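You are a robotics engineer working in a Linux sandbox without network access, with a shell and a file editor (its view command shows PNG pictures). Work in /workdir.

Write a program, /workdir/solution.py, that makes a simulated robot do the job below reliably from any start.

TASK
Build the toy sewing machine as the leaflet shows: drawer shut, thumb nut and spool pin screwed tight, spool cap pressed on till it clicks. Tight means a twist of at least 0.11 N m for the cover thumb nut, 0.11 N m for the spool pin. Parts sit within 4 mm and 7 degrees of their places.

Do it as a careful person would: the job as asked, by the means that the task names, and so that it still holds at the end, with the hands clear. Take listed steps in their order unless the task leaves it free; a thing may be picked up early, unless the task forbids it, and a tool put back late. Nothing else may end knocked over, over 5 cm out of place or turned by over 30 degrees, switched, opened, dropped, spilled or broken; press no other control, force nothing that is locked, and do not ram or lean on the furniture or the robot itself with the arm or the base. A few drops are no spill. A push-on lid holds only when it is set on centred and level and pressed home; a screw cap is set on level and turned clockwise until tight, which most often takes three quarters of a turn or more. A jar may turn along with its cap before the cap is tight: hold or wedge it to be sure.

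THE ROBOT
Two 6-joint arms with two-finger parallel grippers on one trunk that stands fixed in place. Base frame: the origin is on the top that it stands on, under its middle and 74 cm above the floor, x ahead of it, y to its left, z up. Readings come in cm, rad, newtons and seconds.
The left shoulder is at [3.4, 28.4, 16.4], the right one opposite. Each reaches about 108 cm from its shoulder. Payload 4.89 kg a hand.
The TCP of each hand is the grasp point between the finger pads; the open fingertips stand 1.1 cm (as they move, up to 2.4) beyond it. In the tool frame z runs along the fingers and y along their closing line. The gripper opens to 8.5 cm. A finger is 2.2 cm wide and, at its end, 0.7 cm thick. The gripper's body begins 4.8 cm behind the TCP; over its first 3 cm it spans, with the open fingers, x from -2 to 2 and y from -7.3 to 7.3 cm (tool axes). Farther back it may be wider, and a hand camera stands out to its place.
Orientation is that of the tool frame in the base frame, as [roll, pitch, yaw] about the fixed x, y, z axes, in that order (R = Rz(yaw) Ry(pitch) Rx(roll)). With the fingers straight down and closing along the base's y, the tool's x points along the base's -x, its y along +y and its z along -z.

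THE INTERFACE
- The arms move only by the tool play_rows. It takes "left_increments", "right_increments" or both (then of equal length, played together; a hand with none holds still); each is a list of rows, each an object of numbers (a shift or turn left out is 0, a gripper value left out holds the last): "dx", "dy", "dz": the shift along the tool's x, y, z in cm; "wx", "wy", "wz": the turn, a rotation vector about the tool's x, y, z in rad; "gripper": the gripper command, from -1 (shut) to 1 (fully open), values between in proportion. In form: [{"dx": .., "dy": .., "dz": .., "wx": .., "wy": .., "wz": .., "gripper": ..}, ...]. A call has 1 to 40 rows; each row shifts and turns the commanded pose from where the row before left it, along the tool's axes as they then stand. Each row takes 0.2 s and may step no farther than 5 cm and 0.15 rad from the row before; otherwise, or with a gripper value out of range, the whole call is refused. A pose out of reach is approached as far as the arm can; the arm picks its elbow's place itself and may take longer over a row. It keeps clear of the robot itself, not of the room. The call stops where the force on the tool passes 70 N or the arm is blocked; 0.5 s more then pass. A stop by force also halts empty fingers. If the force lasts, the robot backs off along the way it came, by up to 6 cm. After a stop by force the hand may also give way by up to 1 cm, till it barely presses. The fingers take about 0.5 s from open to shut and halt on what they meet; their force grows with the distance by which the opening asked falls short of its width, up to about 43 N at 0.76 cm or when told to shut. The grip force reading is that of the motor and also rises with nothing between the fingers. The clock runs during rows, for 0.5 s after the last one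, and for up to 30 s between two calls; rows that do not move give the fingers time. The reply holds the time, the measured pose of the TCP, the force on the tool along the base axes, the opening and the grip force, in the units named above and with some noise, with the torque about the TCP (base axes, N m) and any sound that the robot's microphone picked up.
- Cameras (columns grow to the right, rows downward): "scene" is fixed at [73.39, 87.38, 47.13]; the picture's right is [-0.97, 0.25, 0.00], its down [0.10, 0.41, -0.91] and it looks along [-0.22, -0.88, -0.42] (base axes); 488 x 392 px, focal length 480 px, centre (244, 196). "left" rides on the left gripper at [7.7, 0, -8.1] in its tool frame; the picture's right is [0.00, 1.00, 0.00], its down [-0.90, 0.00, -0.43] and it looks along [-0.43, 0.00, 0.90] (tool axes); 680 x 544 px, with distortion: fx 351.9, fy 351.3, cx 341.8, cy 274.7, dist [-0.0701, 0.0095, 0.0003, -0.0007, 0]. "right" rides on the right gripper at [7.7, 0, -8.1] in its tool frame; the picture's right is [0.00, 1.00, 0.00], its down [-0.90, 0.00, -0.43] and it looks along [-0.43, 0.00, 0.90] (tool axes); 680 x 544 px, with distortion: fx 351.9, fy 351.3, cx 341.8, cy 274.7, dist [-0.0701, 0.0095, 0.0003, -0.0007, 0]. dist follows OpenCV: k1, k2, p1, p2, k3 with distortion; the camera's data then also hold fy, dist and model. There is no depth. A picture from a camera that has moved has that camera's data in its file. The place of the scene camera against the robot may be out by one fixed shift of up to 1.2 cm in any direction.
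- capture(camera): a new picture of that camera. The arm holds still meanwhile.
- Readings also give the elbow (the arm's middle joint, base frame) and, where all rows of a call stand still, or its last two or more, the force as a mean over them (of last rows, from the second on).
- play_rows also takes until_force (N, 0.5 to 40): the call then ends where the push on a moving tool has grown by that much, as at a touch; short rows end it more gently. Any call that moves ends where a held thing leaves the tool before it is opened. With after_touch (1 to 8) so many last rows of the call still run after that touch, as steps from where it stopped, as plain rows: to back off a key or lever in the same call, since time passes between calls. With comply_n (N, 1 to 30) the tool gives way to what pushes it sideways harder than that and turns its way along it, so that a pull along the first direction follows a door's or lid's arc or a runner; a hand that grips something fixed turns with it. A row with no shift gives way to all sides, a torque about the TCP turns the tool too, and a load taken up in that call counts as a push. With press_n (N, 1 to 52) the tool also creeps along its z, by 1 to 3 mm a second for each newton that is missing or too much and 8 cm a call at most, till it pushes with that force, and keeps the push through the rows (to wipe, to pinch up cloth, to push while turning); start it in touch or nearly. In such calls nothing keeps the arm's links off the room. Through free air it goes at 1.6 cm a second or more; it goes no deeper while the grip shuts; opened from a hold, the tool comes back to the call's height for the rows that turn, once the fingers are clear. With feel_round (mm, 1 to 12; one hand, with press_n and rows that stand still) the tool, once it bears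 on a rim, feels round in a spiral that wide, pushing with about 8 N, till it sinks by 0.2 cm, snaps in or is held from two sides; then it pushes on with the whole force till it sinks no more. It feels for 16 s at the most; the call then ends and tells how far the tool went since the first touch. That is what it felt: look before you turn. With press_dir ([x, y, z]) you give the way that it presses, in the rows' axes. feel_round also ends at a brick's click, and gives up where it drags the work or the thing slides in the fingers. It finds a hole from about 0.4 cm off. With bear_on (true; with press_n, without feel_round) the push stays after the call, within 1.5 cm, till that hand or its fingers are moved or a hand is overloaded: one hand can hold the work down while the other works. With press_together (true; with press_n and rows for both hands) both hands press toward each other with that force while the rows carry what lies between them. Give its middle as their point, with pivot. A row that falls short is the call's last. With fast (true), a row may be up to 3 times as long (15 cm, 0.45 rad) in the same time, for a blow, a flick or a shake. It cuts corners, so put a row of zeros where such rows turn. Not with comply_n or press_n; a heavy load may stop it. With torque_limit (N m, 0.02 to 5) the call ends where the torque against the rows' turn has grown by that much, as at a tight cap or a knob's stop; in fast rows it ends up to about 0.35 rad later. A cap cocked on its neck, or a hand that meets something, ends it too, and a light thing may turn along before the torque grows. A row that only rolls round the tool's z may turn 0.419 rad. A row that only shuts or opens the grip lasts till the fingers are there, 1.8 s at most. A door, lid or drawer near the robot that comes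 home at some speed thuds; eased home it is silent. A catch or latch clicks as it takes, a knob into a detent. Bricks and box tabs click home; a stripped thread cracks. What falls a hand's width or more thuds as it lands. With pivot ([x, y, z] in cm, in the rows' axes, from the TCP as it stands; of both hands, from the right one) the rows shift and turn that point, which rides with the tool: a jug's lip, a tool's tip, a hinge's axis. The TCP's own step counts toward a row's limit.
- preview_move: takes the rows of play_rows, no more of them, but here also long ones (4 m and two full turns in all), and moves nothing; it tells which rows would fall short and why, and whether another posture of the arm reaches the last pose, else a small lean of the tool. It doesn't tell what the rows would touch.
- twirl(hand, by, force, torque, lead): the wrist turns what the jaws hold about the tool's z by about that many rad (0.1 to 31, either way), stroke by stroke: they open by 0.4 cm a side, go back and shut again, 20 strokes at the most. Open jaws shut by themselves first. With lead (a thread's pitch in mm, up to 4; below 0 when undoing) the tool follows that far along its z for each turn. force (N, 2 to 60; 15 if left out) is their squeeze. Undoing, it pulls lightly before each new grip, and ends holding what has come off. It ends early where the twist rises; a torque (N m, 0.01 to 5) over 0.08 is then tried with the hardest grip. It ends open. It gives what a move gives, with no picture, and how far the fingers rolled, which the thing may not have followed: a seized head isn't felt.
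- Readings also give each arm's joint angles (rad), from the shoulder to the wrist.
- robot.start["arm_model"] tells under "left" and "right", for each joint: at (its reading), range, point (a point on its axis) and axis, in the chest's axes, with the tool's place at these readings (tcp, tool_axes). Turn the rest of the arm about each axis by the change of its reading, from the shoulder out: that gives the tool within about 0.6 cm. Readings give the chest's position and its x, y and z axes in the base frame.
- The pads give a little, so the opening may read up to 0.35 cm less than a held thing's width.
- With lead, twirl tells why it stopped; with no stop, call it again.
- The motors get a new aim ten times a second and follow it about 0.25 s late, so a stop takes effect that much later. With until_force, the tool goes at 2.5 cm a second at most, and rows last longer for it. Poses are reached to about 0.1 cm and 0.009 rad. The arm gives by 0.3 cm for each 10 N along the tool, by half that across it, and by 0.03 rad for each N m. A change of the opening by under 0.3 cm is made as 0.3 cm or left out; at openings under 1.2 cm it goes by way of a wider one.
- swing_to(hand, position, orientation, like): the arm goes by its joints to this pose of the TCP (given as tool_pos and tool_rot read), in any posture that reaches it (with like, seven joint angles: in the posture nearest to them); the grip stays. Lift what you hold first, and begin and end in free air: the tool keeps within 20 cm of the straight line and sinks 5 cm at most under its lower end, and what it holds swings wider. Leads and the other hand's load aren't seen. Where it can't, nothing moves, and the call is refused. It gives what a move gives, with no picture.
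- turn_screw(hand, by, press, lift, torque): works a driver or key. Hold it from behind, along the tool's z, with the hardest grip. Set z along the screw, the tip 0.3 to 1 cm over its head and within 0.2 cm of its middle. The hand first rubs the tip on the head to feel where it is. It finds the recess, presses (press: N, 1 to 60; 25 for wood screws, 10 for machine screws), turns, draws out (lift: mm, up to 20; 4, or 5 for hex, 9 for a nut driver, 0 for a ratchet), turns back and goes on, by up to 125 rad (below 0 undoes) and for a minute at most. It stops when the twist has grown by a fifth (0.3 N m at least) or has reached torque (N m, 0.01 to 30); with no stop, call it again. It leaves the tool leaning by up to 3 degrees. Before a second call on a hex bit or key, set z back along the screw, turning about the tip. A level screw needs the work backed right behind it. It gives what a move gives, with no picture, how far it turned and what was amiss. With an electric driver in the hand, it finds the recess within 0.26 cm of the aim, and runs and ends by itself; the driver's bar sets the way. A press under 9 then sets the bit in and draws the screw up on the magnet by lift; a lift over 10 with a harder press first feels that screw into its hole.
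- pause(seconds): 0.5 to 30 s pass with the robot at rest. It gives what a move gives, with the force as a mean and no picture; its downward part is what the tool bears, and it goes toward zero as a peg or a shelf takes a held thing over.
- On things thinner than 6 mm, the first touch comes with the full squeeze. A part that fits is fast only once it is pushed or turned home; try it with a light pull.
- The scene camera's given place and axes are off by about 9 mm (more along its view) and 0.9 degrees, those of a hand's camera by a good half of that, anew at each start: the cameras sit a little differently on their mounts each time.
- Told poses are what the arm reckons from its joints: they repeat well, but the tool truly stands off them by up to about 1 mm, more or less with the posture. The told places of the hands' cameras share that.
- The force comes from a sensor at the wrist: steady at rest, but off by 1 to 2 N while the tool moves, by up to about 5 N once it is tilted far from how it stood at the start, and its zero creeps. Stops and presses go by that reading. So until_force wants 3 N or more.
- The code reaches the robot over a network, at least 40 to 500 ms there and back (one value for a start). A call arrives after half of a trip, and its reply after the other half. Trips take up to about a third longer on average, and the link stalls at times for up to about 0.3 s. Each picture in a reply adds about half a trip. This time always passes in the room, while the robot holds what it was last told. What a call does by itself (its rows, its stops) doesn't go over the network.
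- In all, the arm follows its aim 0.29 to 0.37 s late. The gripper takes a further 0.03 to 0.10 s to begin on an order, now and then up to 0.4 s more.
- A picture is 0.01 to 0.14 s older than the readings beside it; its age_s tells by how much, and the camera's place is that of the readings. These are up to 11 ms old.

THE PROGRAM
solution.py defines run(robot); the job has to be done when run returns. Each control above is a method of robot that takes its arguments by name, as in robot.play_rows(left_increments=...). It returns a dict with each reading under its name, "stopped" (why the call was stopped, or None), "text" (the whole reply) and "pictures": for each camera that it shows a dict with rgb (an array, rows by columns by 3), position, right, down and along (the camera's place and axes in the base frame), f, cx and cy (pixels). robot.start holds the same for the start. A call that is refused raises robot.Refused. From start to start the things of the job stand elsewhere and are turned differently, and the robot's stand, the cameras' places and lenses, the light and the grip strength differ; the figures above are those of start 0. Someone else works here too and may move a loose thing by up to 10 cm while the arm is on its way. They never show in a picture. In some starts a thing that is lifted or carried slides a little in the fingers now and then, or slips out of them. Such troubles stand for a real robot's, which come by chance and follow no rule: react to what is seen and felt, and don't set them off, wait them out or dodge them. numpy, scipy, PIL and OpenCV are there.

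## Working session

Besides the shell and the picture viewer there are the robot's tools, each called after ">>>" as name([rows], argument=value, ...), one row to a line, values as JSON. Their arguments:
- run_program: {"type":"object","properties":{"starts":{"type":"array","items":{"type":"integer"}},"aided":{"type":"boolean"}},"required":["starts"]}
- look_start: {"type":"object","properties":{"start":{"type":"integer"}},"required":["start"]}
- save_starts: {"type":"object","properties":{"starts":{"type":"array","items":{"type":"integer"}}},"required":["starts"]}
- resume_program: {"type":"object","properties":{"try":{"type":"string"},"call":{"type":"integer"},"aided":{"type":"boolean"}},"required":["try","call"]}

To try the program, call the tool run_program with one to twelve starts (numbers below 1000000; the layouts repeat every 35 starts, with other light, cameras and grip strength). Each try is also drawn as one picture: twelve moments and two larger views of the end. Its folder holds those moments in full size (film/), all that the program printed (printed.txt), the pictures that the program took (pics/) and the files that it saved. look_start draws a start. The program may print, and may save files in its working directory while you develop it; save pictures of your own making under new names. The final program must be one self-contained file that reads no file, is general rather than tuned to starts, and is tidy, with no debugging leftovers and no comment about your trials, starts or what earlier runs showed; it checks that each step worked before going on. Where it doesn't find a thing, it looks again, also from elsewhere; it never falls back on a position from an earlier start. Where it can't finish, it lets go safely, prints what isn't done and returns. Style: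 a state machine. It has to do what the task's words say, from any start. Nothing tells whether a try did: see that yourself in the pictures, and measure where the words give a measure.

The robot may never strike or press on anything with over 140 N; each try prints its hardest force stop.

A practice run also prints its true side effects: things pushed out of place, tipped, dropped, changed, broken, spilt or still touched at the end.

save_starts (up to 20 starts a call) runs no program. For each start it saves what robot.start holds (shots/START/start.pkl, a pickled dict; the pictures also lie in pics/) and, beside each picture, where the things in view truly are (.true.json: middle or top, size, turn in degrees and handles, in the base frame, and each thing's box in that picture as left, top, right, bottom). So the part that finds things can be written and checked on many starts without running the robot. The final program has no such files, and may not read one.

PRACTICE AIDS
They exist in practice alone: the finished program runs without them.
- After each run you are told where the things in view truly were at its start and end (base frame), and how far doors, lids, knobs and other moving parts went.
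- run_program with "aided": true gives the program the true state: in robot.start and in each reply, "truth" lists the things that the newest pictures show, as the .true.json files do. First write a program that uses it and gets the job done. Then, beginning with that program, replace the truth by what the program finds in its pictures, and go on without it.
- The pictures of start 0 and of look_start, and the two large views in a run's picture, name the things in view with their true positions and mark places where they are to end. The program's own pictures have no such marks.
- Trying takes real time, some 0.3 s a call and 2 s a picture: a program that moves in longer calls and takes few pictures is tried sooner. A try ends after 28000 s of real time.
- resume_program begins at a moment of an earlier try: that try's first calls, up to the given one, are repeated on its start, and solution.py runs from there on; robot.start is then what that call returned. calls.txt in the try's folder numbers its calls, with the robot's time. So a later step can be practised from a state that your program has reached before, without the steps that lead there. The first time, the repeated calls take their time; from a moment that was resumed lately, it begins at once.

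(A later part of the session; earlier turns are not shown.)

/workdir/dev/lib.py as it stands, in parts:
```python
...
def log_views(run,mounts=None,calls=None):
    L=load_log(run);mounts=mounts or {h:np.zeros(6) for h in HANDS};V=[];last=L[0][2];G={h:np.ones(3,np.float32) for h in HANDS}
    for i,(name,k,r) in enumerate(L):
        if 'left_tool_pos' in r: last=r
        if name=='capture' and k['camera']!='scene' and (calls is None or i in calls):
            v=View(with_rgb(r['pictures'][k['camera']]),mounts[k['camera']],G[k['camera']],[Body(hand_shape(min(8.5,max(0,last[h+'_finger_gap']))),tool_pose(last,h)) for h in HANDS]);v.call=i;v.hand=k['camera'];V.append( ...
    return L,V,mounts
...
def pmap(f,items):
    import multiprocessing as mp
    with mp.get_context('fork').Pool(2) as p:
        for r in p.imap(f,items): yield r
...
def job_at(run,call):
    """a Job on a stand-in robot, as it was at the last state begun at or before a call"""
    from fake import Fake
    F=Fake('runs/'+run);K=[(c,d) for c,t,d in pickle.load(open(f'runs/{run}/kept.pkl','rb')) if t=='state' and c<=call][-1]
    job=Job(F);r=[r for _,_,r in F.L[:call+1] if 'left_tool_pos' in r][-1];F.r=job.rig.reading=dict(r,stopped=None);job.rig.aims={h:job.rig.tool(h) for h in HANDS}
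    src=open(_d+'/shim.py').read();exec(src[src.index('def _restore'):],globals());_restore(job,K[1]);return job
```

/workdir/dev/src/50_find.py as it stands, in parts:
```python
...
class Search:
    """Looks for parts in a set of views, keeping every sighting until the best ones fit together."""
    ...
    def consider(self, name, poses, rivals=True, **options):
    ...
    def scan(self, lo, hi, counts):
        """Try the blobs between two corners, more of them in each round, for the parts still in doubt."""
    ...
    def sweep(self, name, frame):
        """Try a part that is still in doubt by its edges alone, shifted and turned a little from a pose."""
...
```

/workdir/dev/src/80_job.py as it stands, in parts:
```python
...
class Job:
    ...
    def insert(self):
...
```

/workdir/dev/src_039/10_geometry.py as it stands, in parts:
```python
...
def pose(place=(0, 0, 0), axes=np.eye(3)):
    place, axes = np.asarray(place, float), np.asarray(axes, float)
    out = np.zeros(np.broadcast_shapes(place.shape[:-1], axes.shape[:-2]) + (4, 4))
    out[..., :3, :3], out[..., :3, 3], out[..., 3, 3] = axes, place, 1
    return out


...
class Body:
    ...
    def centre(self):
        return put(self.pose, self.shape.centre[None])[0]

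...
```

```bash
cd /workdir && cp dev/src_039/60_room.py dev/src/60_room.py && diff -r dev/src_039 dev/src; python3 dev/final.py tmp/final.py; sed -n 1,330p tmp/final.py
```

```text
diff -r dev/src_039/50_find.py dev/src/50_find.py
203a204,212
>     def sweep(self, name, frame):
>         """Try a part that is still in doubt by its edges alone, shifted and turned a little from a pose."""
>         part, shifts = PARTS[name], spread(-6, 6, 1)
>         if name not in self.best(self.SURE):
>             guesses = nudged(frame, grid(shifts, shifts, [0], [0], [0], [-0.25, 0, 0.25]))
>             poses, support, _ = refine(part.shape, guesses, self.views, self.known, (10, 7, 5, 3))
>             self.consider(name, part.distinct(poses[np.argsort(-support)], 2), rivals=False)
>         return self.best(self.SURE)
> 
diff -r dev/src_039/80_job.py dev/src/80_job.py
25c25
<         self.doubted, self.strays = set(), []
---
>         self.doubted, self.strays, self.missed = set(), [], {}
198a199
>         found.update(search.sweep(name, self.bodies[name].pose))
323a325
>         self.missed.pop(self.part.name, None)
330,331c332,338
<         """The part has moved: look round its last place."""
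<         return self.locate if self.part.name in self.bodies and self.find_near(self.part.name) else self.resurvey
---
>         """The part has moved: look round its last place, then round the one where it was first missed."""
>         if self.part.name in self.bodies:
>             for frame in (self.body.pose, self.missed.setdefault(self.part.name, self.body.pose)):
>                 self.body.pose = frame
>                 if self.find_near(self.part.name):
>                     return self.locate
>         return self.resurvey
477a485
>         """Lay the part on the mat.  If it came from close by the machine, see whether that has moved."""
481a490,491
>         if any(body.distance(put(self.plan.start, self.part.shape.skin), 2).min() < 1 for body in self.machine):
>             self.track_machine(self.study(self.bodies['base'], 2))
unused in adjust {'value'}
2639 lines
"""Build the toy sewing machine with two arms.

Every thing on the table has a small solid model.  The models are found in the
hand cameras' pictures by their colours, fitted by their edges, and then serve
to plan grips and ways that touch nothing else.  A state machine (class Job)
takes the parts through the leaflet's steps and checks each of them.

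Lengths are in cm and angles in rad.  A pose is a 4 x 4 matrix.
"""
import contextlib
import functools
import itertools
from dataclasses import dataclass

import cv2
import numpy as np
from scipy import ndimage
from scipy.spatial import KDTree
from scipy.spatial.transform import Rotation

# ------------------------------------------------------------------ geometry

EX, EY, EZ = np.eye(3)


def rot(vector):
    """Rotation matrices for rotation vectors."""
    return Rotation.from_rotvec(vector).as_matrix()


def rotvec(matrix):
    return Rotation.from_matrix(matrix).as_rotvec()


def pose(place=(0, 0, 0), axes=np.eye(3)):
    place, axes = np.asarray(place, float), np.asarray(axes, float)
    out = np.zeros(np.broadcast_shapes(place.shape[:-1], axes.shape[:-2]) + (4, 4))
    out[..., :3, :3], out[..., :3, 3], out[..., 3, 3] = axes, place, 1
    return out


def inv(frames):
    return np.linalg.inv(frames)


def put(frames, points):
    """Points of a frame, or of several frames, in the outer frame."""
    return points @ np.swapaxes(frames[..., :3, :3], -1, -2) + frames[..., None, :3, 3]


def shifted(frames, by):
    return pose(by) @ frames


def nudged(frames, twist):
    """Frames shifted by twist[:3] and turned about their origins by twist[3:]."""
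    return pose(frames[..., :3, 3] + twist[..., :3], rot(twist[..., 3:]) @ frames[..., :3, :3])


def twist_between(a, b):
    return np.r_[b[:3, 3] - a[:3, 3], rotvec(b[:3, :3] @ a[:3, :3].T)]


def norm(v):
    return np.sqrt(np.einsum('...i,...i', v, v))


def dot(a, b):
    return np.einsum('...i,...i', a, b)


def unit(v):
    return v / (norm(v)[..., None] + 1e-12)


def swing(a, b):
    """The least rotation that takes direction a to direction b."""
    axis = np.cross(a, b)
    if norm(axis) < 1e-9:
        axis = 1e-9 * np.cross(a, np.eye(3)[np.argmin(np.abs(a))])
    return rot(axis / norm(axis) * np.arctan2(norm(axis), a @ b))


def spread(lo, hi, step):
    """Evenly spaced values from lo to hi, both included."""
    return np.linspace(lo, hi, int(np.ceil(abs(hi - lo) / step - 0.013)) + 1)


def middles(lo, hi, step):
    ends = np.linspace(lo, hi, max(1, int(abs(hi - lo) / step + 0.513)) + 1)
    return (ends[1:] + ends[:-1]) / 2


def ring(count):
    angles = np.arange(count) * 2 * np.pi / count
    return np.c_[np.cos(angles), np.sin(angles), np.zeros(count)]


def grid(*axes):
    return np.stack(np.meshgrid(*axes, indexing='ij'), -1).reshape(-1, len(axes))


@dataclass
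class Box:
    """A block, or with no paint a recess, by its spans along x, y and z."""
    x: tuple
    y: tuple
    z: tuple
    paint: str = None

    @property
    def ends(self):
        return np.sort(np.array([self.x, self.y, self.z], float)).T


@dataclass
class Turned:
    """A turned piece along z: (radius, z, paint from here on), bottom to top."""
    profile: list
    at: tuple = (0, 0)


@dataclass
class Hole:
    """The mouth of a bore."""
    at: tuple
    facing: np.ndarray
    radius: float


@dataclass
class Seam:
    """A closed line on a flat face."""
    corners: list
    facing: np.ndarray


def peg(x, y, radius, foot, top, paint, bevel=0.0):
    tip = [(radius, top - bevel, paint)] + [(radius - bevel, top, paint)] * (bevel > 0)
    return Turned([(0, foot, paint), (radius, foot, paint), *tip, (0, top, paint)], (x, y))


class Shape:
    """A rigid model: solids for clearance and hiding, edges and skin for seeing."""

    def __init__(self, *pieces, step=0.3):
        self.pieces, self.step = pieces, step
        solids = []
        for piece in pieces:
            if isinstance(piece, Box) and piece.paint:
                solids.append([*piece.ends.mean(0), *np.ptp(piece.ends, axis=0) / 2, 0])
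            elif isinstance(piece, Turned):
                for (r0, z0, _), (r1, z1, _) in itertools.pairwise(piece.profile):
                    if z1 > z0 and min(r0, r1) > 0:
                        solids.append([*piece.at, (z0 + z1) / 2, *[min(r0, r1)] * 2, (z1 - z0) / 2, 1])
        solids = np.array(solids, np.float32)
        self.mid, self.half, self.round = solids[:, :3], solids[:, 3:6], solids[:, 6] > 0
        self.lo, self.hi = (self.mid - self.half).min(0), (self.mid + self.half).max(0)
        self.centre, self.size = (self.lo + self.hi) / 2.0, self.hi - self.lo
        self.reach = norm(self.size) / 2
        self._edges, self._limbs, self._skin = [np.zeros((0, 13))], [np.zeros((0, 5))], []
        for piece in pieces:
            {Box: self._add_box, Turned: self._add_turned, Hole: self._add_hole,
             Seam: self._add_seam}[type(piece)](piece)
        self.edges, self.limbs = np.vstack(self._edges), np.vstack(self._limbs)
        skin = np.vstack(self._skin)
        skin = skin[self.distance(skin[:, :3] + 0.03 * skin[:, 3:6]) > 0]
        self.skin, self.normals, self.paints = skin[:, :3], skin[:, 3:6], skin[:, 6].astype(int)

    @staticmethod
    def _table(points, *columns):
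        wide = [np.broadcast_to(c, (len(points), np.shape(c)[-1] if np.ndim(c) else 1)) for c in columns]
        return np.hstack([points, *wide])

    def _in_blocks(self, points):
        inside = np.zeros(len(points), bool)
        for box in self.pieces:
            if isinstance(box, Box):
                inside[((points > box.ends[0]) & (points < box.ends[1])).all(1)] = bool(box.paint)
        return inside

    def _add_box(self, box):
        ends = box.ends
        for i, j, k in ((0, 1, 2), (1, 2, 0), (2, 0, 1)):
            along, u, v = np.eye(3)[[i, j, k]]
            points = grid(middles(*ends[:, i], self.step), ends[:, j], ends[:, k]) @ [along, u, v]
            signs = grid([-1, 1], [-1, 1])
            full = np.array([self._in_blocks(points + 0.02 * (a * u + b * v)) for a, b in signs]).T
            out = -full.astype(float) @ signs
            rounded = points - 0.025 * out @ [u, v]
            table = self._table(rounded, along, out[:, :1] * u, out[:, 1:] * v, 1)
            self._edges.append(table[full.sum(1) % 2 == 1])
            for side, level in zip((-1, 1), ends[:, i] if box.paint else ()):
                points = grid([level], spread(*ends[:, j], self.step), spread(*ends[:, k], self.step))
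                self._skin.append(self._table(points @ [along, u, v], side * along, PAINTS.index(box.paint)))

    def _add_turned(self, piece):
        foot, before = np.array([*piece.at, 0.0]), None
        for (r0, z0, paint), (r1, z1, _) in itertools.pairwise(piece.profile):
            length = np.hypot(r1 - r0, z1 - z0)
            out = np.array([z1 - z0, r0 - r1]) / length
            if before:
                way = ring(self._count(r0))
                crease = paint != before[1] or out @ before[0] < 0.75 and max(length, before[2]) > 0.2
                sides = [way * n[0] + EZ * n[1] for n in (before[0], out)]
                self._edges.append(self._table(foot + way * r0 + EZ * z0, np.cross(EZ, way), *sides, crease))
            for t in middles(0, 1, min(self.step, 0.3) / length):
                r, z = r0 + t * (r1 - r0), z0 + t * (z1 - z0)
                way = ring(self._count(r))
                self._skin.append(self._table(foot + way * r + EZ * z, way * out[0] + EZ * out[1],
                                              PAINTS.index(paint)))
                if z1 - z0 > 0.13:
                    self._limbs.append([[*piece.at, z, r, (r1 - r0) / (z1 - z0)]])
            before = out, paint, length

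    def _add_hole(self, hole):
        way = ring(16) @ swing(EZ, hole.facing).T
        self._edges.append(self._table(hole.at + way * hole.radius, np.cross(hole.facing, way),
                                       hole.facing, hole.facing, 1))

    def _add_seam(self, seam):
        for a, b in zip(np.array(seam.corners), np.roll(seam.corners, 1, axis=0)):
            points = a + middles(0, 1, self.step / norm(b - a))[:, None] * (b - a)
            self._edges.append(self._table(points, unit(b - a), seam.facing, seam.facing, 1))

    def _count(self, radius):
        return max(12, int(2 * np.pi * radius / self.step))

    def distance(self, points):
        """How far points of the shape's frame lie outside it."""
        x, y, z = (np.abs(points[..., i, None].astype(np.float32) - self.mid[:, i]) for i in range(3))
        x, y = (np.where(self.round, np.hypot(x, y), x) - self.half[:, 0],
                np.where(self.round, np.float32(-9), y - self.half[:, 1]))
        z -= self.half[:, 2]
        outside = np.sqrt(np.maximum(x, 0) ** 2 + np.maximum(y, 0) ** 2 + np.maximum(z, 0) ** 2)
        return (outside + np.minimum(np.maximum(np.maximum(x, y), z), 0)).min(-1)

    def hides(self, points, eyes, grown):
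        """Which lines of sight, given in the shape's frame, pass through it."""
        sight = unit(eyes - points)
        ahead = np.maximum(dot(self.centre - points, sight), 0)
        hidden = norm(points + ahead[:, None] * sight - self.centre) < self.reach + 2 * abs(grown)
        start = points[hidden].astype(np.float32).T[..., None] - self.mid.T[:, None]
        way = sight[hidden].astype(np.float32).T[..., None] + np.float32(1e-9)
        half = np.maximum(self.half + np.float32(grown), 0).T
        mid, span = -start / way, half[:, None] / np.abs(way)
        enter, leave = (mid - span).max(0), (mid + span).min(0)
        if self.round.any():
            flat = way[0] ** 2 + way[1] ** 2
            mid = -(start[0] * way[0] + start[1] * way[1]) / flat
            span = np.sqrt(np.maximum(mid ** 2 - (start[0] ** 2 + start[1] ** 2 - half[0] ** 2) / flat, 0))
            enter = np.where(self.round, np.maximum(enter, mid - span), enter)
            leave = np.where(self.round, np.minimum(leave, mid + span), leave)
        far = norm(eyes - points)[hidden, None] - 4.8
        hidden[hidden] = (np.minimum(leave, far) > np.maximum(enter, 0)).any(1)
        return hidden

    def outline(self, eyes, most=None):
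        """Edge points seen from eyes: (which eye, which sample, point, tangent)."""
        point, tangent, side_a, side_b, crease = np.split(self.edges, [3, 6, 9, 12], axis=1)
        a, b = (eyes @ side.T > dot(point, side) for side in (side_a, side_b))
        eye, sample = np.nonzero((a ^ b) | (a & (crease.T > 0)))
        found = [(eye, sample, point[sample], tangent[sample])]
        axis, radius, slope = self.limbs[:, :3], self.limbs[:, 3], self.limbs[:, 4]
        rel = eyes[:, None] - axis
        cosine = (radius + slope * rel[..., 2]) / (np.hypot(rel[..., 0], rel[..., 1]) + 1e-9)
        eye, sample = np.nonzero(np.abs(cosine) < 0.9)
        for n, side in enumerate((-1, 1)):
            angle = np.arctan2(rel[eye, sample, 1], rel[eye, sample, 0]) + side * np.arccos(cosine[eye, sample])
            way = np.c_[np.cos(angle), np.sin(angle), 0 * angle]
            found.append((eye, len(point) + 2 * sample + n, axis[sample] + way * radius[sample, None],
                          unit(way * slope[sample, None] + EZ)))
        eye, sample, point, tangent = map(np.concatenate, zip(*found))
        if most:
            keep = sample * 0.618034 % 1 * len(eye) < most * len(eyes)
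            eye, sample, point, tangent = eye[keep], sample[keep], point[keep], tangent[keep]
        seen = ~self.hides(point, eyes[eye], -0.03)
        return eye[seen], sample[seen], point[seen], tangent[seen]


@dataclass(eq=False)
class Body:
    """A shape at a pose."""
    shape: Shape
    pose: np.ndarray

    @property
    def centre(self):
        return put(self.pose, self.shape.centre[None])[0]

    @property
    def skin(self):
        return put(self.pose, self.shape.skin)

    def distance(self, points, limit):
        """How far points lie outside the body, counted up to limit."""
        local = (points - self.pose[:3, 3]) @ self.pose[:3, :3]
        near = ((local > self.shape.lo - limit) & (local < self.shape.hi + limit)).all(-1)
        out = np.full(points.shape[:-1], float(limit))
        out[near] = np.minimum(self.shape.distance(local[near]), limit)
        return out

    def hides(self, points, eye, grown=-0.04):
        back = inv(self.pose)
        return self.shape.hides(put(back, points), put(back, eye[None]), grown)


# ------------------------------------------------------------------- the kit

# A paint's tint (log red/green, log green/blue) at its palest and its deepest, and its scatter.
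TINTS = {
    'mat': ((0, 0), (0.05, 0.08), 0.04), 'wood': ((0.04, 0.12), (0.42, 0.66), 0.07),
    'pink': ((0.09, -0.09), (0.5, -0.01), 0.06), 'red': ((0.58, 0.04), (1.5, 0.08), 0.15),
    'brass': ((0.12, 0.4), (0.55, 1.5), 0.13), 'brown': ((0.25, 0.15), (0.72, 0.58), 0.09),
    'cream': ((-0.02, -0.06), (0.14, 0.2), 0.05), 'steel': ((0, -0.09), (0.18, 0.2), 0.07),
    'blue': ((-0.09, -0.3), (-0.35, -0.8), 0.12), 'yellow': ((0.05, 0.38), (0.28, 1.25), 0.09),
    'dark': ((0, 0), (0.3, 0.3), 0.3)}
PAINTS = list(TINTS)

# The base's x points to its drawer side, its y to the pillar's end.
BASE = Shape(
    Box((-6, 6), (-11, -9.3), (0, 3.4), 'wood'),
    Box((-6, 6), (-9.3, -4.7), (0, 2), 'wood'),
    Box((-6, 6), (-4.7, -2), (0, 3.4), 'wood'),
    Box((-6, 0), (-2, 3), (0, 3.4), 'wood'),
    *[Box((0, 6), (-2, 3), z, 'wood') for z in ((0, 0.5), (2.6, 3.4))],
    Box((-6, 6), (3, 11), (0, 3.4), 'wood'),
    peg(0, -7, 0.25, 2, 3.1, 'steel', 0.1),
    peg(0, -10.1, 0.29, 3.4, 4.15, 'steel', 0.12),
    peg(0, -3.9, 0.29, 3.4, 4.15, 'steel', 0.12),
```

```bash
cd /workdir && sed -n 330,550p tmp/final.py
```

```text
    peg(0, -3.9, 0.29, 3.4, 4.15, 'steel', 0.12),
    peg(-4.1, 0.5, 0.39, 3.4, 4.4, 'wood', 0.12),
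    peg(4.3, 0.5, 0.6, 3.4, 4.85, 'wood', 0.12),
    peg(0.8, 8.3, 0.39, 3.4, 4.3, 'wood', 0.12),
    peg(-1, 6, 0.29, 3.4, 15.6, 'steel', 0.08), step=0.45)

MAT = Shape(Box((-14.5, 14.5), (-38, 38), (0, 1), 'mat'),
            Seam([(-14, -37.5, 1), (14, -37.5, 1), (14, 37.5, 1), (-14, 37.5, 1)], EZ), step=1.5)
HOLDERS = Shape(
    Box((1.8, 4.2), (-30, -29), (1, 3.7), 'wood'), Box((1.8, 4.2), (-21.3, -20.3), (1, 3.7), 'wood'),
    *[Box(x, y, (3.7, 4.3), 'wood') for x in ((1.8, 2.53), (3.47, 4.2)) for y in ((-30, -29), (-21.3, -20.3))],
    Box((-12.3, -8.7), (-23.5, -19.5), (1, 2.95), 'wood'), Box((9, 12), (-22.5, -17.5), (1, 1.7), 'wood'),
    Box((6.3, 8.4), (29.9, 33.1), (1, 5.2), 'wood'), Box((-11.3, -8.7), (25.8, 34.2), (1, 3.95), 'wood'),
    step=0.5)
LEAFLET = Shape(Box((-0.3, 0), (-21, 21), (0, 29.7), 'cream'), step=1.5)
LEAFLET_LEAN = pose((0, 0, 0.5), rot(-EY * np.pi / 6))
DRAWER_WAY = Shape(Box((6, 16.2), (-3.9, 4.9), (0, 3), 'wood'), step=1.5)
ROD_TOP = np.array([[-1, 6, 15.6]])     # on the base
STUD_TOP = np.array([[-1, -0.5, 5.1]])  # on the arm
ARM_HEAD = np.array([[0, -8.2, 1.5]])


def bar(length, paint):
    return Shape(Turned([(0, -length, 'steel'), (0.29, -length, 'steel'), (0.29, 0, paint), (0.52, 0.02, paint),
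                         (0.69, 0.25, paint), (0.69, 1.28, paint), (0.5, 1.47, paint), (0, 1.5, '')]), step=0.22)


SHAPES = {
    'bobbin': Shape(Turned([
        (0, 0, 'dark'), (0.3, 0, 'steel'), (1.03, 0, 'steel'), (1.03, 0.12, 'steel'), (0.98, 0.12, 'red'),
        (0.98, 1.08, 'steel'), (1.03, 1.08, 'steel'), (1.03, 1.2, 'steel'), (0.3, 1.2, 'dark'),
        (0, 1.2, '')]), step=0.22),
    'drawer': Shape(
        Box((-2.45, 2.45), (0, 2), (-5.85, 0), 'brown'),
        Box((-2.12, 2.12), (0.3, 2), (-5.5, -0.35)),
        Turned([(0, 0, 'brass'), (0.32, 0, 'brass'), (0.32, 0.63, 'brass'), (0.7, 0.63, 'brass'),
                (0.7, 1.48, 'brass'), (0.55, 1.63, 'brass'), (0, 1.63, '')], (0, 1)), step=0.35),
    'plate': Shape(
        Box((-2.4, 2.4), (-3.8, 3.8), (0, 0.9), 'steel'),
        *[Hole((0, y, z), way, 0.35) for y in (-3.1, 3.1) for z, way in ((0, -EZ), (0.9, EZ))], step=0.4),
    'pincushion': Shape(Turned([
        (0, 0, 'dark'), (0.45, 0, 'wood'), (1.5, 0, 'wood'), (1.59, 0.15, 'wood'), (1.59, 1.58, 'red'),
        (1.54, 1.6, 'red'), (1.68, 1.98, 'red'), (1.54, 2.52, 'red'), (0.85, 3.03, 'red'), (0, 3.03, '')])),
    'thimble': Shape(Turned([
        (0, 0, 'dark'), (0.66, 0, 'brass'), (1.01, 0, 'brass'), (1.01, 0.16, 'brass'), (0.94, 0.26, 'brass'),
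        (0.9, 1.72, 'brass'), (0.75, 1.99, 'brass'), (0.2, 2.18, 'brass'), (0, 2.2, '')]), step=0.2),
    'pillar': Shape(
        Box((-2.1, 2.1), (-2.5, 2.5), (0, 7), 'pink'),
        peg(0.8, 1.3, 0.39, 7, 7.8, 'wood', 0.12),
        Hole((-1, -1, 7), EZ, 0.35), Hole((-1, -1, 0), -EZ, 0.35), Hole((0.8, 1.3, 0), -EZ, 0.45),
        Hole((2.1, 0, 3.8), EX, 0.45), step=0.4),
    'knob': Shape(Turned([
        (0, -1.5, 'wood'), (0.4, -1.5, 'wood'), (0.4, 0, 'cream'), (1.3, 0, 'cream'), (1.4, 0.1, 'cream'),
        (1.4, 1.02, 'cream'), (1.16, 1.25, 'cream'), (0.9, 1.27, 'cream'), (0.9, 1.44, 'cream'),
        (0.59, 1.44, 'brass'), (0.54, 1.57, 'brass'), (0, 1.57, '')]), step=0.25),
    'arm': Shape(
        Box((-2.1, 2.1), (-9.7, -4.55), (-2, 4), 'pink'),
        Box((-2.1, 2.1), (-4.55, 9.5), (0, 2.6), 'pink'),
        Box((0.35, 1.25), (-3, 9.5), (1.4, 2.6)),
        Box((0, 1.6), (1.95, 2.85), (1.1, 2.6)),
        peg(-1, -0.5, 0.28, 2.6, 5.1, 'steel', 0.08),
        Hole((-1, 6, 2.6), EZ, 0.35), Hole((-1, 6, 0), -EZ, 0.35), Hole((0.8, 8.3, 0), -EZ, 0.45),
        *[Hole((x, y, z), way, 0.35) for x, y in ((-0.7, -5.9), (0.7, -8.2))
          for z, way in ((-2, -EZ), (4, EZ))], step=0.45),
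    'shaft': Shape(Turned([
        (0, -12.62, 'steel'), (0.4, -12.62, 'steel'), (0.4, -7.75, 'brass'), (0.71, -7.75, 'brass'),
        (0.71, -6.95, 'brass'), (0.4, -6.95, 'steel'), (0.4, 0, 'red'), (2.6, 0, 'red'), (2.8, 0.2, 'red'),
        (2.8, 1.2, 'red'), (2.6, 1.4, 'red'), (0, 1.4, '')]), step=0.35),
    'cover': Shape(
        Box((-2.1, 2.1), (-7, 7), (0, 1.4), 'cream'),
        *[Hole((-1, y, z), way, 0.35) for y in (-3, 3.5) for z, way in ((0, -EZ), (1.4, EZ))], step=0.45),
    'pin': Shape(Turned([
        (0, 0, 'dark'), (0.32, 0, 'brown'), (1.23, 0, 'brown'), (1.23, 2.08, 'brown'), (0.29, 2.08, 'steel'),
        (0.29, 6.6, 'steel'), (0.23, 6.65, 'steel'), (0.23, 7.38, 'steel'), (0, 7.38, '')]), step=0.25),
    'nut': Shape(Turned([
        (0, 0, 'dark'), (0.32, 0, 'brass'), (1.14, 0, 'brass'), (1.22, 0.12, 'brass'), (1.22, 1.28, 'brass'),
        (1.14, 1.4, 'brass'), (0.32, 1.4, 'dark'), (0, 1.4, '')]), step=0.25),
    'needle bar': bar(8.4, 'blue'),
    'presser bar': bar(9.8, 'yellow'),
    'spool': Shape(Turned([
        (0, 0, 'dark'), (0.34, 0, 'red'), (1.24, 0, 'wood'), (1.49, 0.03, 'wood'), (1.49, 0.42, 'wood'),
        (1.44, 0.42, 'red'), (1.44, 3.98, 'wood'), (1.49, 3.98, 'wood'), (1.49, 4.37, 'wood'),
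        (1.24, 4.4, 'red'), (0.34, 4.4, 'dark'), (0, 4.4, '')])),
    'cap': Shape(Turned([
        (0, 0, 'dark'), (0.3, 0, 'cream'), (0.9, 0, 'cream'), (0.9, 1.11, 'cream'), (0.6, 1.42, 'cream'),
        (0, 1.42, '')]), step=0.2),
}

HALF_TURN_X, HALF_TURN_Y, HALF_TURN_Z = rot(np.pi * np.eye(3))
SQUARE_TURNS = Rotation.create_group('O').as_matrix()
SPINS = pose(axes=rot(np.arange(24)[:, None] * np.pi / 12 * EZ))
FORWARD = np.array([EY, EZ, EX]).T


@dataclass
class Pinch:
    """A way to hold a part, with points given midway between the pads."""
    axis: np.ndarray            # the closing line
    width: float
    lo: tuple                   # corners of the patch on which the pads may bear
    hi: tuple
    aims: tuple = ()            # where to hold it, the best first; by default in the middle
    cost: float = 0.0


def waist(width, low, high, *heights, cost=0.0):
    return Pinch(EX, width, (0, 0, low), (0, 0, high), [(0, 0, z) for z in heights], cost)


def end_to_end(length, radius):
    half = 0.7 * radius
    return Pinch(EZ, length, (-half, -half, length / 2), (half, half, length / 2), cost=2)


@dataclass(eq=False)
class Part:
    """A part of the kit and its place in the machine."""
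    name: str
    seat: np.ndarray            # its pose on the base
    depth: float                # how far it slides from the first touch to its seat
    paint: str                  # the paint to look for
    heart: np.ndarray           # the middle of its thickest portion
    girth: float                # about half the width of that portion
    pinches: list
    host: str = 'base'          # what guides it to its seat
    way: tuple = (0, 0, 1)      # the side of the base from which it comes
    finish: str = None          # what is left to do once it is on: shut, screw or click
    short: float = 0.0          # how far short of its seat it is let go
    sinks: float = 0.0          # how far it may be left to sink by itself, if the fingers have no room lower down
    round: bool = True          # whether it is alike all round its z
    twins: tuple = ()           # turns about its middle that change nothing
    home: np.ndarray = None     # its pose in its holder on the mat

    def __post_init__(self):
        self.shape, self.heart = SHAPES[self.name], np.array(self.heart, float)
        self.twins = pose(self.heart, [np.eye(3), *self.twins]) @ pose(-self.heart)
        self.plugged = np.isclose(self.shape.lo[2], -self.depth)
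        turned = pose(self.heart, SQUARE_TURNS) @ pose(-self.heart)
        overlap = (self.shape.distance(put(turned, self.shape.skin[::5])) < 0.55).mean(1)
        self.lookalikes = self.distinct(turned[overlap > 0.7], 24)

    def apart(self, one, others):
        """How far poses of the part lie from one, and by what angle."""
        rel = (inv(one) @ others)[..., None, :, :] @ self.twins
        cosine = rel[..., 2, 2] if self.round else (np.trace(rel, axis1=-2, axis2=-1) - 2) / 2
        centre = self.shape.centre[None]
        return norm(put(rel, centre) - centre)[..., 0, 0], np.arccos(np.clip(cosine.max(-1), -1, 1))

    def variants(self, frame):
        """The poses that are as good as this one."""
        if not self.round:
            return frame @ self.twins
        level = pose(axes=rot(EZ * np.arctan2(-frame[2, 0], frame[2, 1])))
        return ((frame @ level @ self.twins)[:, None] @ SPINS).reshape(-1, 4, 4)

    def nearest(self, frame, like):
        """The pose as good as frame that is turned least from another."""
        twins = frame @ self.twins
        if self.round:
            twins = np.array([pose(t[:3, 3], swing(like[:3, 2], t[:3, 2]) @ like[:3, :3]) for t in twins])
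        return twins[np.argmax(np.trace(inv(like) @ twins, axis1=1, axis2=2))]

    def distinct(self, poses, count):
        """The first few poses that differ from each other."""
        kept = []
        while len(poses) and len(kept) < count:
            kept.append(poses[0])
            shift, angle = self.apart(poses[0], poses)
            poses = poses[shift + angle * self.shape.reach > 0.6]
        return np.array(kept)


BAR_PINCHES = [waist(1.4, 0.1, 1.4), waist(0.58, -8.3, 0, -2, -4.5, -7, cost=2)]
PARTS = {part.name: part for part in (
    Part('bobbin', pose((0, -7, 2)), 1.1, 'any', (0, 0, 0.6), 1.0, [waist(2.04, 0, 1.2), end_to_end(1.2, 1)],
         twins=[HALF_TURN_X]),
    Part('drawer', pose((5.87, 0.5, 0.57), FORWARD), 6.0, 'brown', (0, 1, -2.9), 2.4,
         [Pinch(EX, 1.4, (0, 1, 0.65), (0, 1, 1.55), [(0, 1, 1.45)], cost=1),
          Pinch(EX, 4.9, (0, 0, -5.85), (0, 2, 0), [(0, 1, -1.3), (0, 1, -2.9), (0, 1, -4.6)]),
          Pinch(EY, 2.0, (-2.45, 1, -5.85), (2.45, 1, 0), [(x, 1, -0.8) for x in (-1.4, 1.4)], cost=3)],
         way=EX, finish='shut', short=3.0, round=False),
    Part('plate', pose((0, -7, 3.4)), 0.8, 'steel', (0, 0, 0.45), 2.6,
         [Pinch(EX, 4.8, (0, -3.8, 0), (0, 3.8, 0.9), [(0, y, 0.45) for y in (0, -2, 2)]),
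          Pinch(EY, 7.6, (-2.4, 0, 0), (2.4, 0, 0.9), cost=1),
          Pinch(EZ, 0.9, (-2.4, -3.8, 0.45), (2.4, 3.8, 0.45), [(1.2, 2, 0.45)], cost=3)],
         round=False, twins=[HALF_TURN_X, HALF_TURN_Y, HALF_TURN_Z], home=pose((10.5, -20, 1.7))),
    Part('pincushion', pose((-4.1, 0.5, 3.4)), 1.0, 'red', (0, 0, 1.7), 1.5, [waist(3.25, 0.1, 1.6)]),
    Part('thimble', pose((4.3, 0.5, 3.4)), 1.5, 'brass', (0, 0, 1.1), 1.0,
         [waist(1.88, 0, 1.75, 1.1), end_to_end(2.2, 0.4)]),
    Part('pillar', pose((0, 7, 3.4)), 12.2, 'pink', (0, 0, 3.5), 2.4,
         [Pinch(EX, 4.2, (0, -2.5, 0), (0, 2.5, 7), [(0, -0.5, 5.7), (0, 0, 3.5), (0, 0, 1.3)]),
          Pinch(EY, 5.0, (-2.1, 0, 0), (2.1, 0, 7), [(-0.5, 0, 5.7), (0, 0, 3.5), (0, 0, 1.3)])], round=False),
    Part('knob', pose((2.1, 7, 7.2), FORWARD), 1.5, 'cream', (0, 0, 0.6), 1.1, [waist(2.8, 0.05, 1.1, 0.9)],
         host='pillar', way=EX, home=pose((8.45, 31.5, 4), FORWARD)),
    Part('arm', pose((0, 0, 10.4)), 5.2, 'pink', (0, 0, 1.0), 3.0,
         [Pinch(EX, 4.2, (0, -9.7, 0), (0, 9.5, 2.6), [(0, y, 1.3) for y in (0.5, -2, 3, -6.5, 7.5)]),
          Pinch(EZ, 2.6, (-2.1, 1, 1.3), (2.1, 9.5, 1.3), [(0, 7, 1.3)], cost=3)],
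         round=False, home=pose((-10.5, -25.5, 3))),
    Part('shaft', pose((0.8, 9.75, 12.2), swing(EZ, EY)), 1.5, 'red', (0, 0, 0.7), 1.8,
         [waist(5.6, 0.1, 1.3), Pinch(EZ, 1.4, (-1, 0.8, 0.7), (1, 2.6, 0.7), [(0, 2.1, 0.7)], cost=0.5),
          waist(0.8, -6.5, -0.5, -3)],
         host='arm', home=pose((3, -19.25, 4.1), swing(EZ, EY))),
    Part('cover', pose((0, 2.5, 13)), 2.6, 'cream', (0, 0, 0.7), 2.6,
         [Pinch(EX, 4.2, (0, -7, 0), (0, 7, 1.4), [(0, y, 0.7) for y in (0.25, -2.3, 2.8, -5, 5.3)]),
          Pinch(EZ, 1.4, (-2.1, -7, 0.7), (2.1, 7, 0.7), [(0, y, 0.7) for y in (-5, 5)], cost=3)],
         host='arm', round=False, home=pose((-3.5, -28, 1))),
    Part('nut', pose((-1, -0.5, 14.4)), 1.2, 'brass', (0, 0, 0.7), 1.1, [waist(2.44, 0.05, 1.35), end_to_end(1.4, 1.1)],
         host='arm', finish='screw', short=0.62, twins=[HALF_TURN_X]),
    Part('pin', pose((-1, 6, 14.4)), 1.2, 'brown', (0, 0, 1.05), 1.2,
         [waist(2.46, 0, 2.08), waist(0.58, 2.1, 6.6, 3.6, 5.5, cost=1.5)], finish='screw', short=0.7),
    Part('needle bar', pose((0.7, -8.2, 14.4)), 8.4, 'blue', (0, 0, 0.75), 0.7, BAR_PINCHES,
         host='arm', sinks=1.8, home=pose((-10, 27.4, 9.4))),
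    Part('presser bar', pose((-0.7, -5.9, 14.4)), 9.8, 'yellow', (0, 0, 0.75), 0.7, BAR_PINCHES,
         host='arm', sinks=1.8, home=pose((-10, 32.6, 10.8))),
    Part('spool', pose((-1, 6, 16.5)), 5.3, 'red', (0, 0, 2.2), 1.6,
         [waist(3.0, 0, 4.4, 3.2, 2.2), end_to_end(4.4, 1.4)], host='pin', twins=[HALF_TURN_X]),
    Part('cap', pose((-1, 6, 21.1)), 0.7, 'cream', (0, 0, 0.7), 0.9, [waist(1.8, 0, 1.15), end_to_end(1.42, 0.6)],
         host='pin', finish='click', short=0.15))}


# ------------------------------------------------------------ fitting by edges
```

```bash
cd /workdir && grep -H 'find_near' runs/02[5-9]*/notes.txt runs/03[0-4]*/notes.txt runs/039*/notes.txt | cut -c1-150
```

```text
runs/027_start10/notes.txt:[112 43s] find_near cap [array([61.246, -5.601,  1.74 ])]
runs/027_start10/notes.txt:[207 64s] find_near plate [array([ 59.377, -19.913,   2.159])]
runs/027_start10/notes.txt:[569 135s] find_near pin [array([53.152, 20.605,  2.145])]
runs/027_start5/notes.txt:[81 48s] find_near bobbin [array([47.044,  2.996,  1.664])]
runs/027_start5/notes.txt:[564 137s] find_near pin [array([36.981, 28.134,  2.223])]
runs/028_start11/notes.txt:[534 229s] find_near nut [array([53.015, -9.477,  2.665])]
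runs/028_start11/notes.txt:[548 237s] find_near nut []
runs/028_start11/notes.txt:[600 269s] find_near nut [array([ 40.773, -21.476,   3.777])]
runs/028_start21/notes.txt:[235 69s] find_near pin [array([41.636, 31.18 ,  2.138])]
runs/028_start22/notes.txt:[105 53s] find_near cap [array([ 56.091, -14.794,   1.722])]
runs/028_start7/notes.txt:[453 113s] find_near nut [array([62.938,  6.937,  1.718])]
runs/028_start7/notes.txt:[522 126s] find_near pin []
runs/028_start7/notes.txt:[578 147s] find_near pin []
runs/028_start7/notes.txt:[632 166s] find_near pin []
runs/028_start7/notes.txt:[732 213s] find_near pin []
runs/028_start7/notes.txt:[786 237s] find_near pin []
runs/028_start7/notes.txt:[840 264s] find_near pin []
runs/029_start14/notes.txt:[67 39s] find_near nut [array([50.622, 26.946,  1.702])]
runs/029_start15/notes.txt:[691 190s] find_near cap [array([59.254, -8.476,  1.911])]
runs/029_start17/notes.txt:[99 49s] find_near cap [array([59.084, 11.321,  1.738])]
runs/029_start20/notes.txt:[150 63s] find_near cap [array([ 55.067, -10.009,   1.72 ])]
runs/029_start20/notes.txt:[233 82s] find_near thimble [array([60.627, 19.997,  2.135])]
runs/029_start6/notes.txt:[262 96s] find_near pillar [array([40.878, 20.1  ,  4.923])]
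runs/029_start7/notes.txt:[144 63s] find_near drawer [array([ 59.147, -28.457,   1.997])]
runs/029_start7/notes.txt:[653 175s] find_near spool [array([30.245, 10.735,  1.482])]
runs/033_start10/notes.txt:[451 135s] find_near cover [array([ 45.355, -27.972,   1.728])]
runs/033_start19/notes.txt:[138 65s] find_near drawer [array([ 68.286, -25.422,   0.979])]
runs/033_start44/notes.txt:[76 42s] find_near bobbin [array([49.576, 36.923,  1.63 ])]
runs/033_start48/notes.txt:[247 87s] find_near thimble [array([52.523, 30.92 ,  2.159])]
runs/033_start48/notes.txt:[571 165s] find_near presser bar [array([39.008, 32.604,  6.753])]
runs/033_start48/notes.txt:[860 219s] find_near cap [array([56.532,  7.696,  1.757])]
runs/034_start10/notes.txt:[326 87s] find_near thimble [array([56.844,  4.751,  1.963])]
runs/034_start16/notes.txt:[81 47s] find_near bobbin [array([28.99 , 26.862,  0.643])]
runs/034_start36/notes.txt:[76 31s] find_near pin [array([53.411,  5.641,  2.197])]
runs/034_start37/notes.txt:[615 136s] find_near spool [array([29.342, 37.922,  1.461])]
runs/034_start47/notes.txt:[170 55s] find_near spool [array([60.448, -6.625,  3.266])]
runs/039_start39/notes.txt:[428 109s] find_near cover [array([ 47.656, -16.318,   1.697])]
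```

```bash
cd /workdir && cat > tmp/t75.py <<'E'
import sys;sys.path.insert(0,'dev')
from lib import *
import re,subprocess
ev=re.findall(r'runs/(\S+)/notes.txt:\[(\d+) \d+s\] find_near ([a-z ]+) \[',subprocess.getoutput("grep -H find_near runs/029*/notes.txt runs/03[0-4]*/notes.txt runs/039*/notes.txt runs/028_start7/notes.txt"))
def f(e):
    run,c,name=e;c=int(c)
    K=[k for k,t,d in pickle.load(open(f'runs/{run}/kept.pkl','rb')) if t=='state' and k<c][-1]
    job=job_at(run,K)
    L,V,m=log_views('runs/'+run,job.rig.mounts,range(K+1,c+1));V=V[-4:]
    if not V or V[0].rgb.max()==0: return f'{run} no pics'
    b=job.bodies[name];place=b.centre*[1,1,0]
    S=Search(V,[name],job.bodies);S.consider(name,b.pose[None],rivals=False);S.scan(place+[-15,-15,.3],place+[15,15,20],(3,6))
    a=max([(s,tuple(x.centre.round(1).tolist())) for s,_,x in S.sightings],default=None)
    t=time.time();S=Search(V,[name],job.bodies);S.sweep(name,b.pose)
    w=max([(s,tuple(x.centre.round(1).tolist())) for s,_,x in S.sightings],default=None)
    F=lambda a:a and f'{a[0]:.2f} {a[1]}'
    return f'{run} {name} scan {F(a)} sweep {F(w)} {time.time()-t:.0f}s'
for r in pmap(f,ev): print(r)
E
python3 tmp/t75.py
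```

```text
029_start14 nut scan 0.61 (50.6, 26.9, 1.7) sweep None 7s
029_start15 cap scan 0.44 (59.3, -8.5, 1.9) sweep None 1s
029_start17 cap scan 0.58 (59.1, 11.3, 1.7) sweep None 7s
029_start20 cap scan 0.57 (55.1, -10.0, 1.7) sweep 0.57 (55.1, -10.0, 1.7) 7s
029_start20 thimble scan 0.60 (60.6, 20.0, 2.1) sweep None 7s
029_start6 pillar scan 0.47 (40.9, 20.1, 4.9) sweep None 6s
029_start7 drawer scan 0.54 (59.1, -28.5, 2.0) sweep 0.52 (59.1, -28.5, 2.0) 8s
029_start7 spool scan 0.51 (30.2, 10.7, 1.5) sweep None 10s
033_start10 cover scan 0.74 (45.4, -28.0, 1.7) sweep 0.14 (40.8, -30.3, 4.0) 8s
033_start19 drawer scan 0.38 (68.3, -25.4, 1.0) sweep 0.38 (68.3, -25.4, 1.0) 8s
033_start44 bobbin scan 0.56 (49.6, 36.9, 1.6) sweep 0.55 (49.6, 36.9, 1.6) 5s
033_start48 thimble scan 0.51 (52.5, 30.9, 2.2) sweep 0.51 (52.5, 30.9, 2.2) 6s
033_start48 presser bar scan 0.49 (39.0, 32.6, 6.8) sweep None 7s
033_start48 cap scan 0.60 (56.5, 7.7, 1.8) sweep None 8s
034_start10 thimble scan 0.44 (56.8, 4.8, 2.0) sweep None 7s
034_start16 bobbin scan 0.55 (29.0, 26.9, 0.6) sweep 0.56 (29.0, 26.9, 0.6) 6s
034_start36 pin scan 0.31 (53.4, 5.6, 2.2) sweep 0.27 (53.5, 5.8, 2.0) 8s
034_start37 spool scan 0.42 (29.3, 37.9, 1.5) sweep 0.42 (29.3, 37.9, 1.5) 7s
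034_start47 spool scan 0.44 (60.4, -6.6, 3.3) sweep 0.43 (60.4, -6.6, 3.3) 8s
039_start39 cover scan 0.67 (47.7, -16.3, 1.7) sweep 0.67 (47.7, -16.3, 1.7) 8s
028_start7 nut scan 0.58 (62.9, 6.9, 1.7) sweep None 9s
028_start7 pin scan None sweep None 7s
028_start7 pin scan None sweep None 7s
028_start7 pin scan None sweep None 7s
028_start7 pin scan None sweep None 7s
028_start7 pin scan None sweep None 7s
028_start7 pin scan None sweep None 7s
```

```bash
cd /workdir && python3 dev/final.py && python3 -m py_compile solution.py && grep -nE 'open\(|pickle|truth|dbg|import os|start [0-9]' solution.py; md5sum solution.py; cp solution.py dev/final_A.py
```

```text
unused in adjust {'value'}
2639 lines
df8add4ddbb9189cef3cd4243b65e5ec  solution.py
```

>>> run_program(starts=[24,25,26,27])

```text
start 24: the program ran to its end; ended at 2277 s after 737 calls; force stops 0; side effects: none; picture: runs/045_start24/film.png
truly, at the start (base frame, cm): toy drawer middle [60.2, -27.6, 2.0], turned 35.0 degrees; toy bobbin middle [60.2, 19.2, 1.6], turned 125.0 degrees; toy needle plate middle [59.5, -15.0, 2.2], turned 90.0 degrees; toy thimble middle [56.1, 32.4, 2.1], turned -46.0 degrees; toy pincushion middle [59.9, 46.1, 1.6], turned 0.0 degrees; toy pillar middle [34.7, 21.7, 4.9], turned -87.0 degrees; tension knob middle [57.4, 36.5, 4.0], turned 90.0 degrees; toy arm middle [38.5, -20.6, 4.6], turned 90.0 degrees; handwheel shaft middle [52.0, -19.9, 4.1], turned 90.0 degrees; top cover middle [45.5, -23.0, 1.7], turned 90.0 degrees; needle bar middle [39.0, 32.4, 6.0], turned 90.0 degrees; presser bar middle [39.0, 37.6, 6.7], turned 90.0 degrees; toy spool middle [44.0, 22.1, 3.2], turned 15.0 degrees; cover thumb nut middle [34.8, 38.8, 1.7],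 turned 148.0 degrees; spool pin middle [41.2, 28.9, 2.2], turned -105.0 degrees; spool cap middle [56.6, 12.5, 1.7], turned -124.0 degrees
truly, at the end (base frame, cm): toy drawer middle [48.7, 5.9, 2.6], turned 92.0 degrees; toy needle plate middle [45.2, -1.8, 4.9], turned -89.0 degrees; toy thimble middle [49.3, 5.8, 5.5], turned -138.0 degrees; toy pincushion middle [40.9, 5.6, 5.9], turned -74.0 degrees; toy pillar middle [44.8, 12.2, 8.3], turned 92.0 degrees; tension knob middle [46.9, 12.3, 8.2], turned 92.0 degrees; toy arm middle [45.0, 5.1, 12.9], turned 92.0 degrees; handwheel shaft middle [45.7, 9.4, 13.2], turned 92.0 degrees; top cover middle [45.0, 7.8, 14.7], turned 92.0 degrees; needle bar middle [45.9, -2.9, 11.8], turned 74.0 degrees; presser bar middle [44.5, -0.7, 11.1], turned 70.0 degrees; toy spool middle [43.8, 11.2, 19.8], turned -35.0 degrees; cover thumb nut middle [44.0, 4.7, 16.1], turned 22.0 degrees; spool pin middle [43.8, 11.2, 19.1], turned -131.0 degrees; spool cap middle [43.8, 11.2, 22.7], turned -72.0 degrees
The sewing machine is built.

start 25: the program ran to its end; ended at 2332 s after 748 calls; force stops 0; side effects: none; picture: runs/045_start25/film.png
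truly, at the start (base frame, cm): toy drawer middle [62.0, -30.1, 2.0], turned 93.0 degrees; toy bobbin middle [45.9, 23.5, 1.6], turned -144.0 degrees; toy needle plate middle [59.5, -15.0, 2.2], turned 90.0 degrees; toy thimble middle [50.6, 31.5, 2.1], turned -1.0 degrees; toy pincushion middle [47.8, 44.4, 2.0], turned 77.0 degrees; toy pillar middle [39.5, 23.0, 4.9], turned 90.0 degrees; tension knob middle [57.4, 36.5, 4.0], turned 90.0 degrees; toy arm middle [38.5, -20.6, 4.6], turned 90.0 degrees; handwheel shaft middle [52.0, -19.9, 4.1], turned 90.0 degrees; top cover middle [45.5, -23.0, 1.7], turned 90.0 degrees; needle bar middle [39.0, 32.4, 6.0], turned 90.0 degrees; presser bar middle [39.0, 37.6, 6.7], turned 90.0 degrees; toy spool middle [67.2, 16.0, 1.5], turned 92.0 degrees; cover thumb nut middle [54.0, 24.4, 1.7], turned 140.0 degrees; spool pin middle [34.8, 7.3, 2.2], turned 108.0 degrees; spool cap middle [56.1, 14.1, 1.7], turned -122.0 degrees
truly, at the end (base frame, cm): toy drawer middle [48.8, 5.9, 2.6], turned 92.0 degrees; toy needle plate middle [45.3, -1.8, 4.9], turned -88.0 degrees; toy thimble middle [49.3, 5.9, 5.5], turned -36.0 degrees; toy pincushion middle [40.9, 5.6, 5.9], turned -74.0 degrees; toy pillar middle [44.8, 12.2, 8.3], turned 92.0 degrees; tension knob middle [46.9, 12.3, 8.2], turned 90.0 degrees; toy arm middle [45.0, 5.1, 12.9], turned 92.0 degrees; handwheel shaft middle [45.7, 9.4, 13.2], turned 91.0 degrees; top cover middle [45.0, 7.8, 14.7], turned 92.0 degrees; needle bar middle [45.9, -2.9, 11.8], turned -24.0 degrees; presser bar middle [44.5, -0.7, 11.1], turned 65.0 degrees; toy spool middle [43.9, 11.2, 19.8], turned -119.0 degrees; cover thumb nut middle [44.1, 4.7, 16.1], turned 32.0 degrees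; spool pin middle [43.8, 11.2, 19.1], turned -73.0 degrees; spool cap middle [43.8, 11.2, 22.8], turned -100.0 degrees
cover: it does not go on the studs
The sewing machine is built.

start 26: the program ran to its end; ended at 2212 s after 811 calls; force stops 0; side effects: none; picture: runs/045_start26/film.png
truly, at the start (base frame, cm): toy drawer middle [64.1, -38.8, 1.9], turned -7.0 degrees; toy bobbin middle [53.0, 22.9, 1.6], turned -116.0 degrees; toy needle plate middle [59.5, -25.0, 2.2], turned 90.0 degrees; toy thimble middle [36.2, 0.8, 2.1], turned -88.0 degrees; toy pincushion middle [66.3, -1.5, 1.6], turned 92.0 degrees; toy pillar middle [65.4, 8.8, 4.5], turned -19.0 degrees; tension knob middle [57.4, 26.5, 4.0], turned 90.0 degrees; toy arm middle [30.8, -36.0, 3.5], turned 151.0 degrees; handwheel shaft middle [52.0, -29.9, 4.1], turned 90.0 degrees; top cover middle [45.5, -33.0, 1.7], turned 90.0 degrees; needle bar middle [39.0, 22.4, 6.0], turned 90.0 degrees; presser bar middle [39.0, 27.6, 6.7], turned 90.0 degrees; toy spool middle [63.2, -12.6, 3.2], turned 152.0 degrees; cover thumb nut middle [61.6, 27.7, 1.7], turned 30.0 degrees; spool pin middle [56.6, 18.4, 2.2], turned 80.0 degrees; spool cap middle [58.6, -0.9, 1.7], turned 140.0 degrees
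truly, at the end (base frame, cm): toy drawer middle [48.8, -3.8, 2.6], turned 93.0 degrees; toy needle plate middle [45.5, -11.6, 4.9], turned -87.0 degrees; toy thimble middle [49.3, -3.8, 5.5], turned -64.0 degrees; toy pincushion middle [41.0, -4.3, 5.9], turned -86.0 degrees; toy pillar middle [44.7, 2.4, 8.3], turned 94.0 degrees; tension knob middle [46.8, 2.5, 8.2], turned 95.0 degrees; toy arm middle [45.1, -4.7, 12.9], turned 93.0 degrees; handwheel shaft middle [45.7, -0.4, 13.2], turned 93.0 degrees; top cover middle [45.0, -2.0, 14.7], turned 93.0 degrees; needle bar middle [46.2, -12.7, 11.8], turned 77.0 degrees; presser bar middle [44.6, -10.4, 11.1], turned 78.0 degrees; toy spool middle [43.8, 1.4, 19.8], turned -174.0 degrees; cover thumb nut middle [44.1, -5.1, 16.1], turned -119.0 degrees; spool pin middle [43.8, 1.4, 19.1], turned -69.0 degrees; spool cap middle [43.8, 1.4, 22.8], turned 147.0 degrees
bobbin: the pin beside it has moved
drawer: it does not go into its seat
The sewing machine is built.

start 27: the program ran to its end; ended at 2607 s after 868 calls; force stops 0; side effects: none; picture: runs/045_start27/film.png
truly, at the start (base frame, cm): toy drawer middle [64.5, -36.8, 1.8], turned 110.0 degrees; toy bobbin middle [64.8, 3.8, 1.0], turned -92.0 degrees; toy needle plate middle [59.5, -25.0, 2.2], turned 90.0 degrees; toy thimble middle [60.7, 17.2, 2.1], turned -9.0 degrees; toy pincushion middle [55.4, 9.2, 2.5], turned -44.0 degrees; toy pillar middle [49.9, 23.5, 4.9], turned -24.0 degrees; tension knob middle [57.4, 26.5, 4.0], turned 90.0 degrees; toy arm middle [38.5, -30.6, 4.6], turned 90.0 degrees; handwheel shaft middle [52.0, -29.9, 4.1], turned 90.0 degrees; top cover middle [45.5, -33.0, 1.7], turned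 90.0 degrees; needle bar middle [39.0, 22.4, 6.0], turned 90.0 degrees; presser bar middle [39.0, 27.6, 6.7], turned 90.0 degrees; toy spool middle [56.1, 32.8, 3.2], turned -86.0 degrees; cover thumb nut middle [35.7, 32.6, 1.7], turned -11.0 degrees; spool pin middle [42.2, 26.2, 2.2], turned 169.0 degrees; spool cap middle [60.1, -3.8, 1.7], turned -157.0 degrees
truly, at the end (base frame, cm): toy drawer middle [48.3, -3.8, 2.6], turned 94.0 degrees; toy needle plate middle [45.1, -11.6, 4.9], turned -86.0 degrees; toy thimble middle [48.8, -3.8, 5.5], turned -16.0 degrees; toy pincushion middle [40.5, -4.3, 5.9], turned -107.0 degrees; toy pillar middle [44.1, 2.4, 8.3], turned 94.0 degrees; tension knob middle [46.2, 2.5, 8.2], turned 90.0 degrees; toy arm middle [44.6, -4.7, 12.9], turned 94.0 degrees; handwheel shaft middle [45.2, -0.4, 13.2], turned 94.0 degrees; top cover middle [44.4, -2.0, 14.7], turned 94.0 degrees; needle bar middle [45.7, -12.7, 11.8], turned 81.0 degrees; presser bar middle [44.2, -10.5, 11.1], turned 37.0 degrees; toy spool middle [43.2, 1.4, 19.8], turned -155.0 degrees; cover thumb nut middle [43.6, -5.1, 16.1], turned -179.0 degrees; spool pin middle [43.2, 1.4, 19.1], turned -40.0 degrees; spool cap middle [43.2, 1.4, 22.8], turned -167.0 degrees
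arm: it sticks short of its seat
arm: it has slid in the fingers, or its seat has moved
The sewing machine is built.
```

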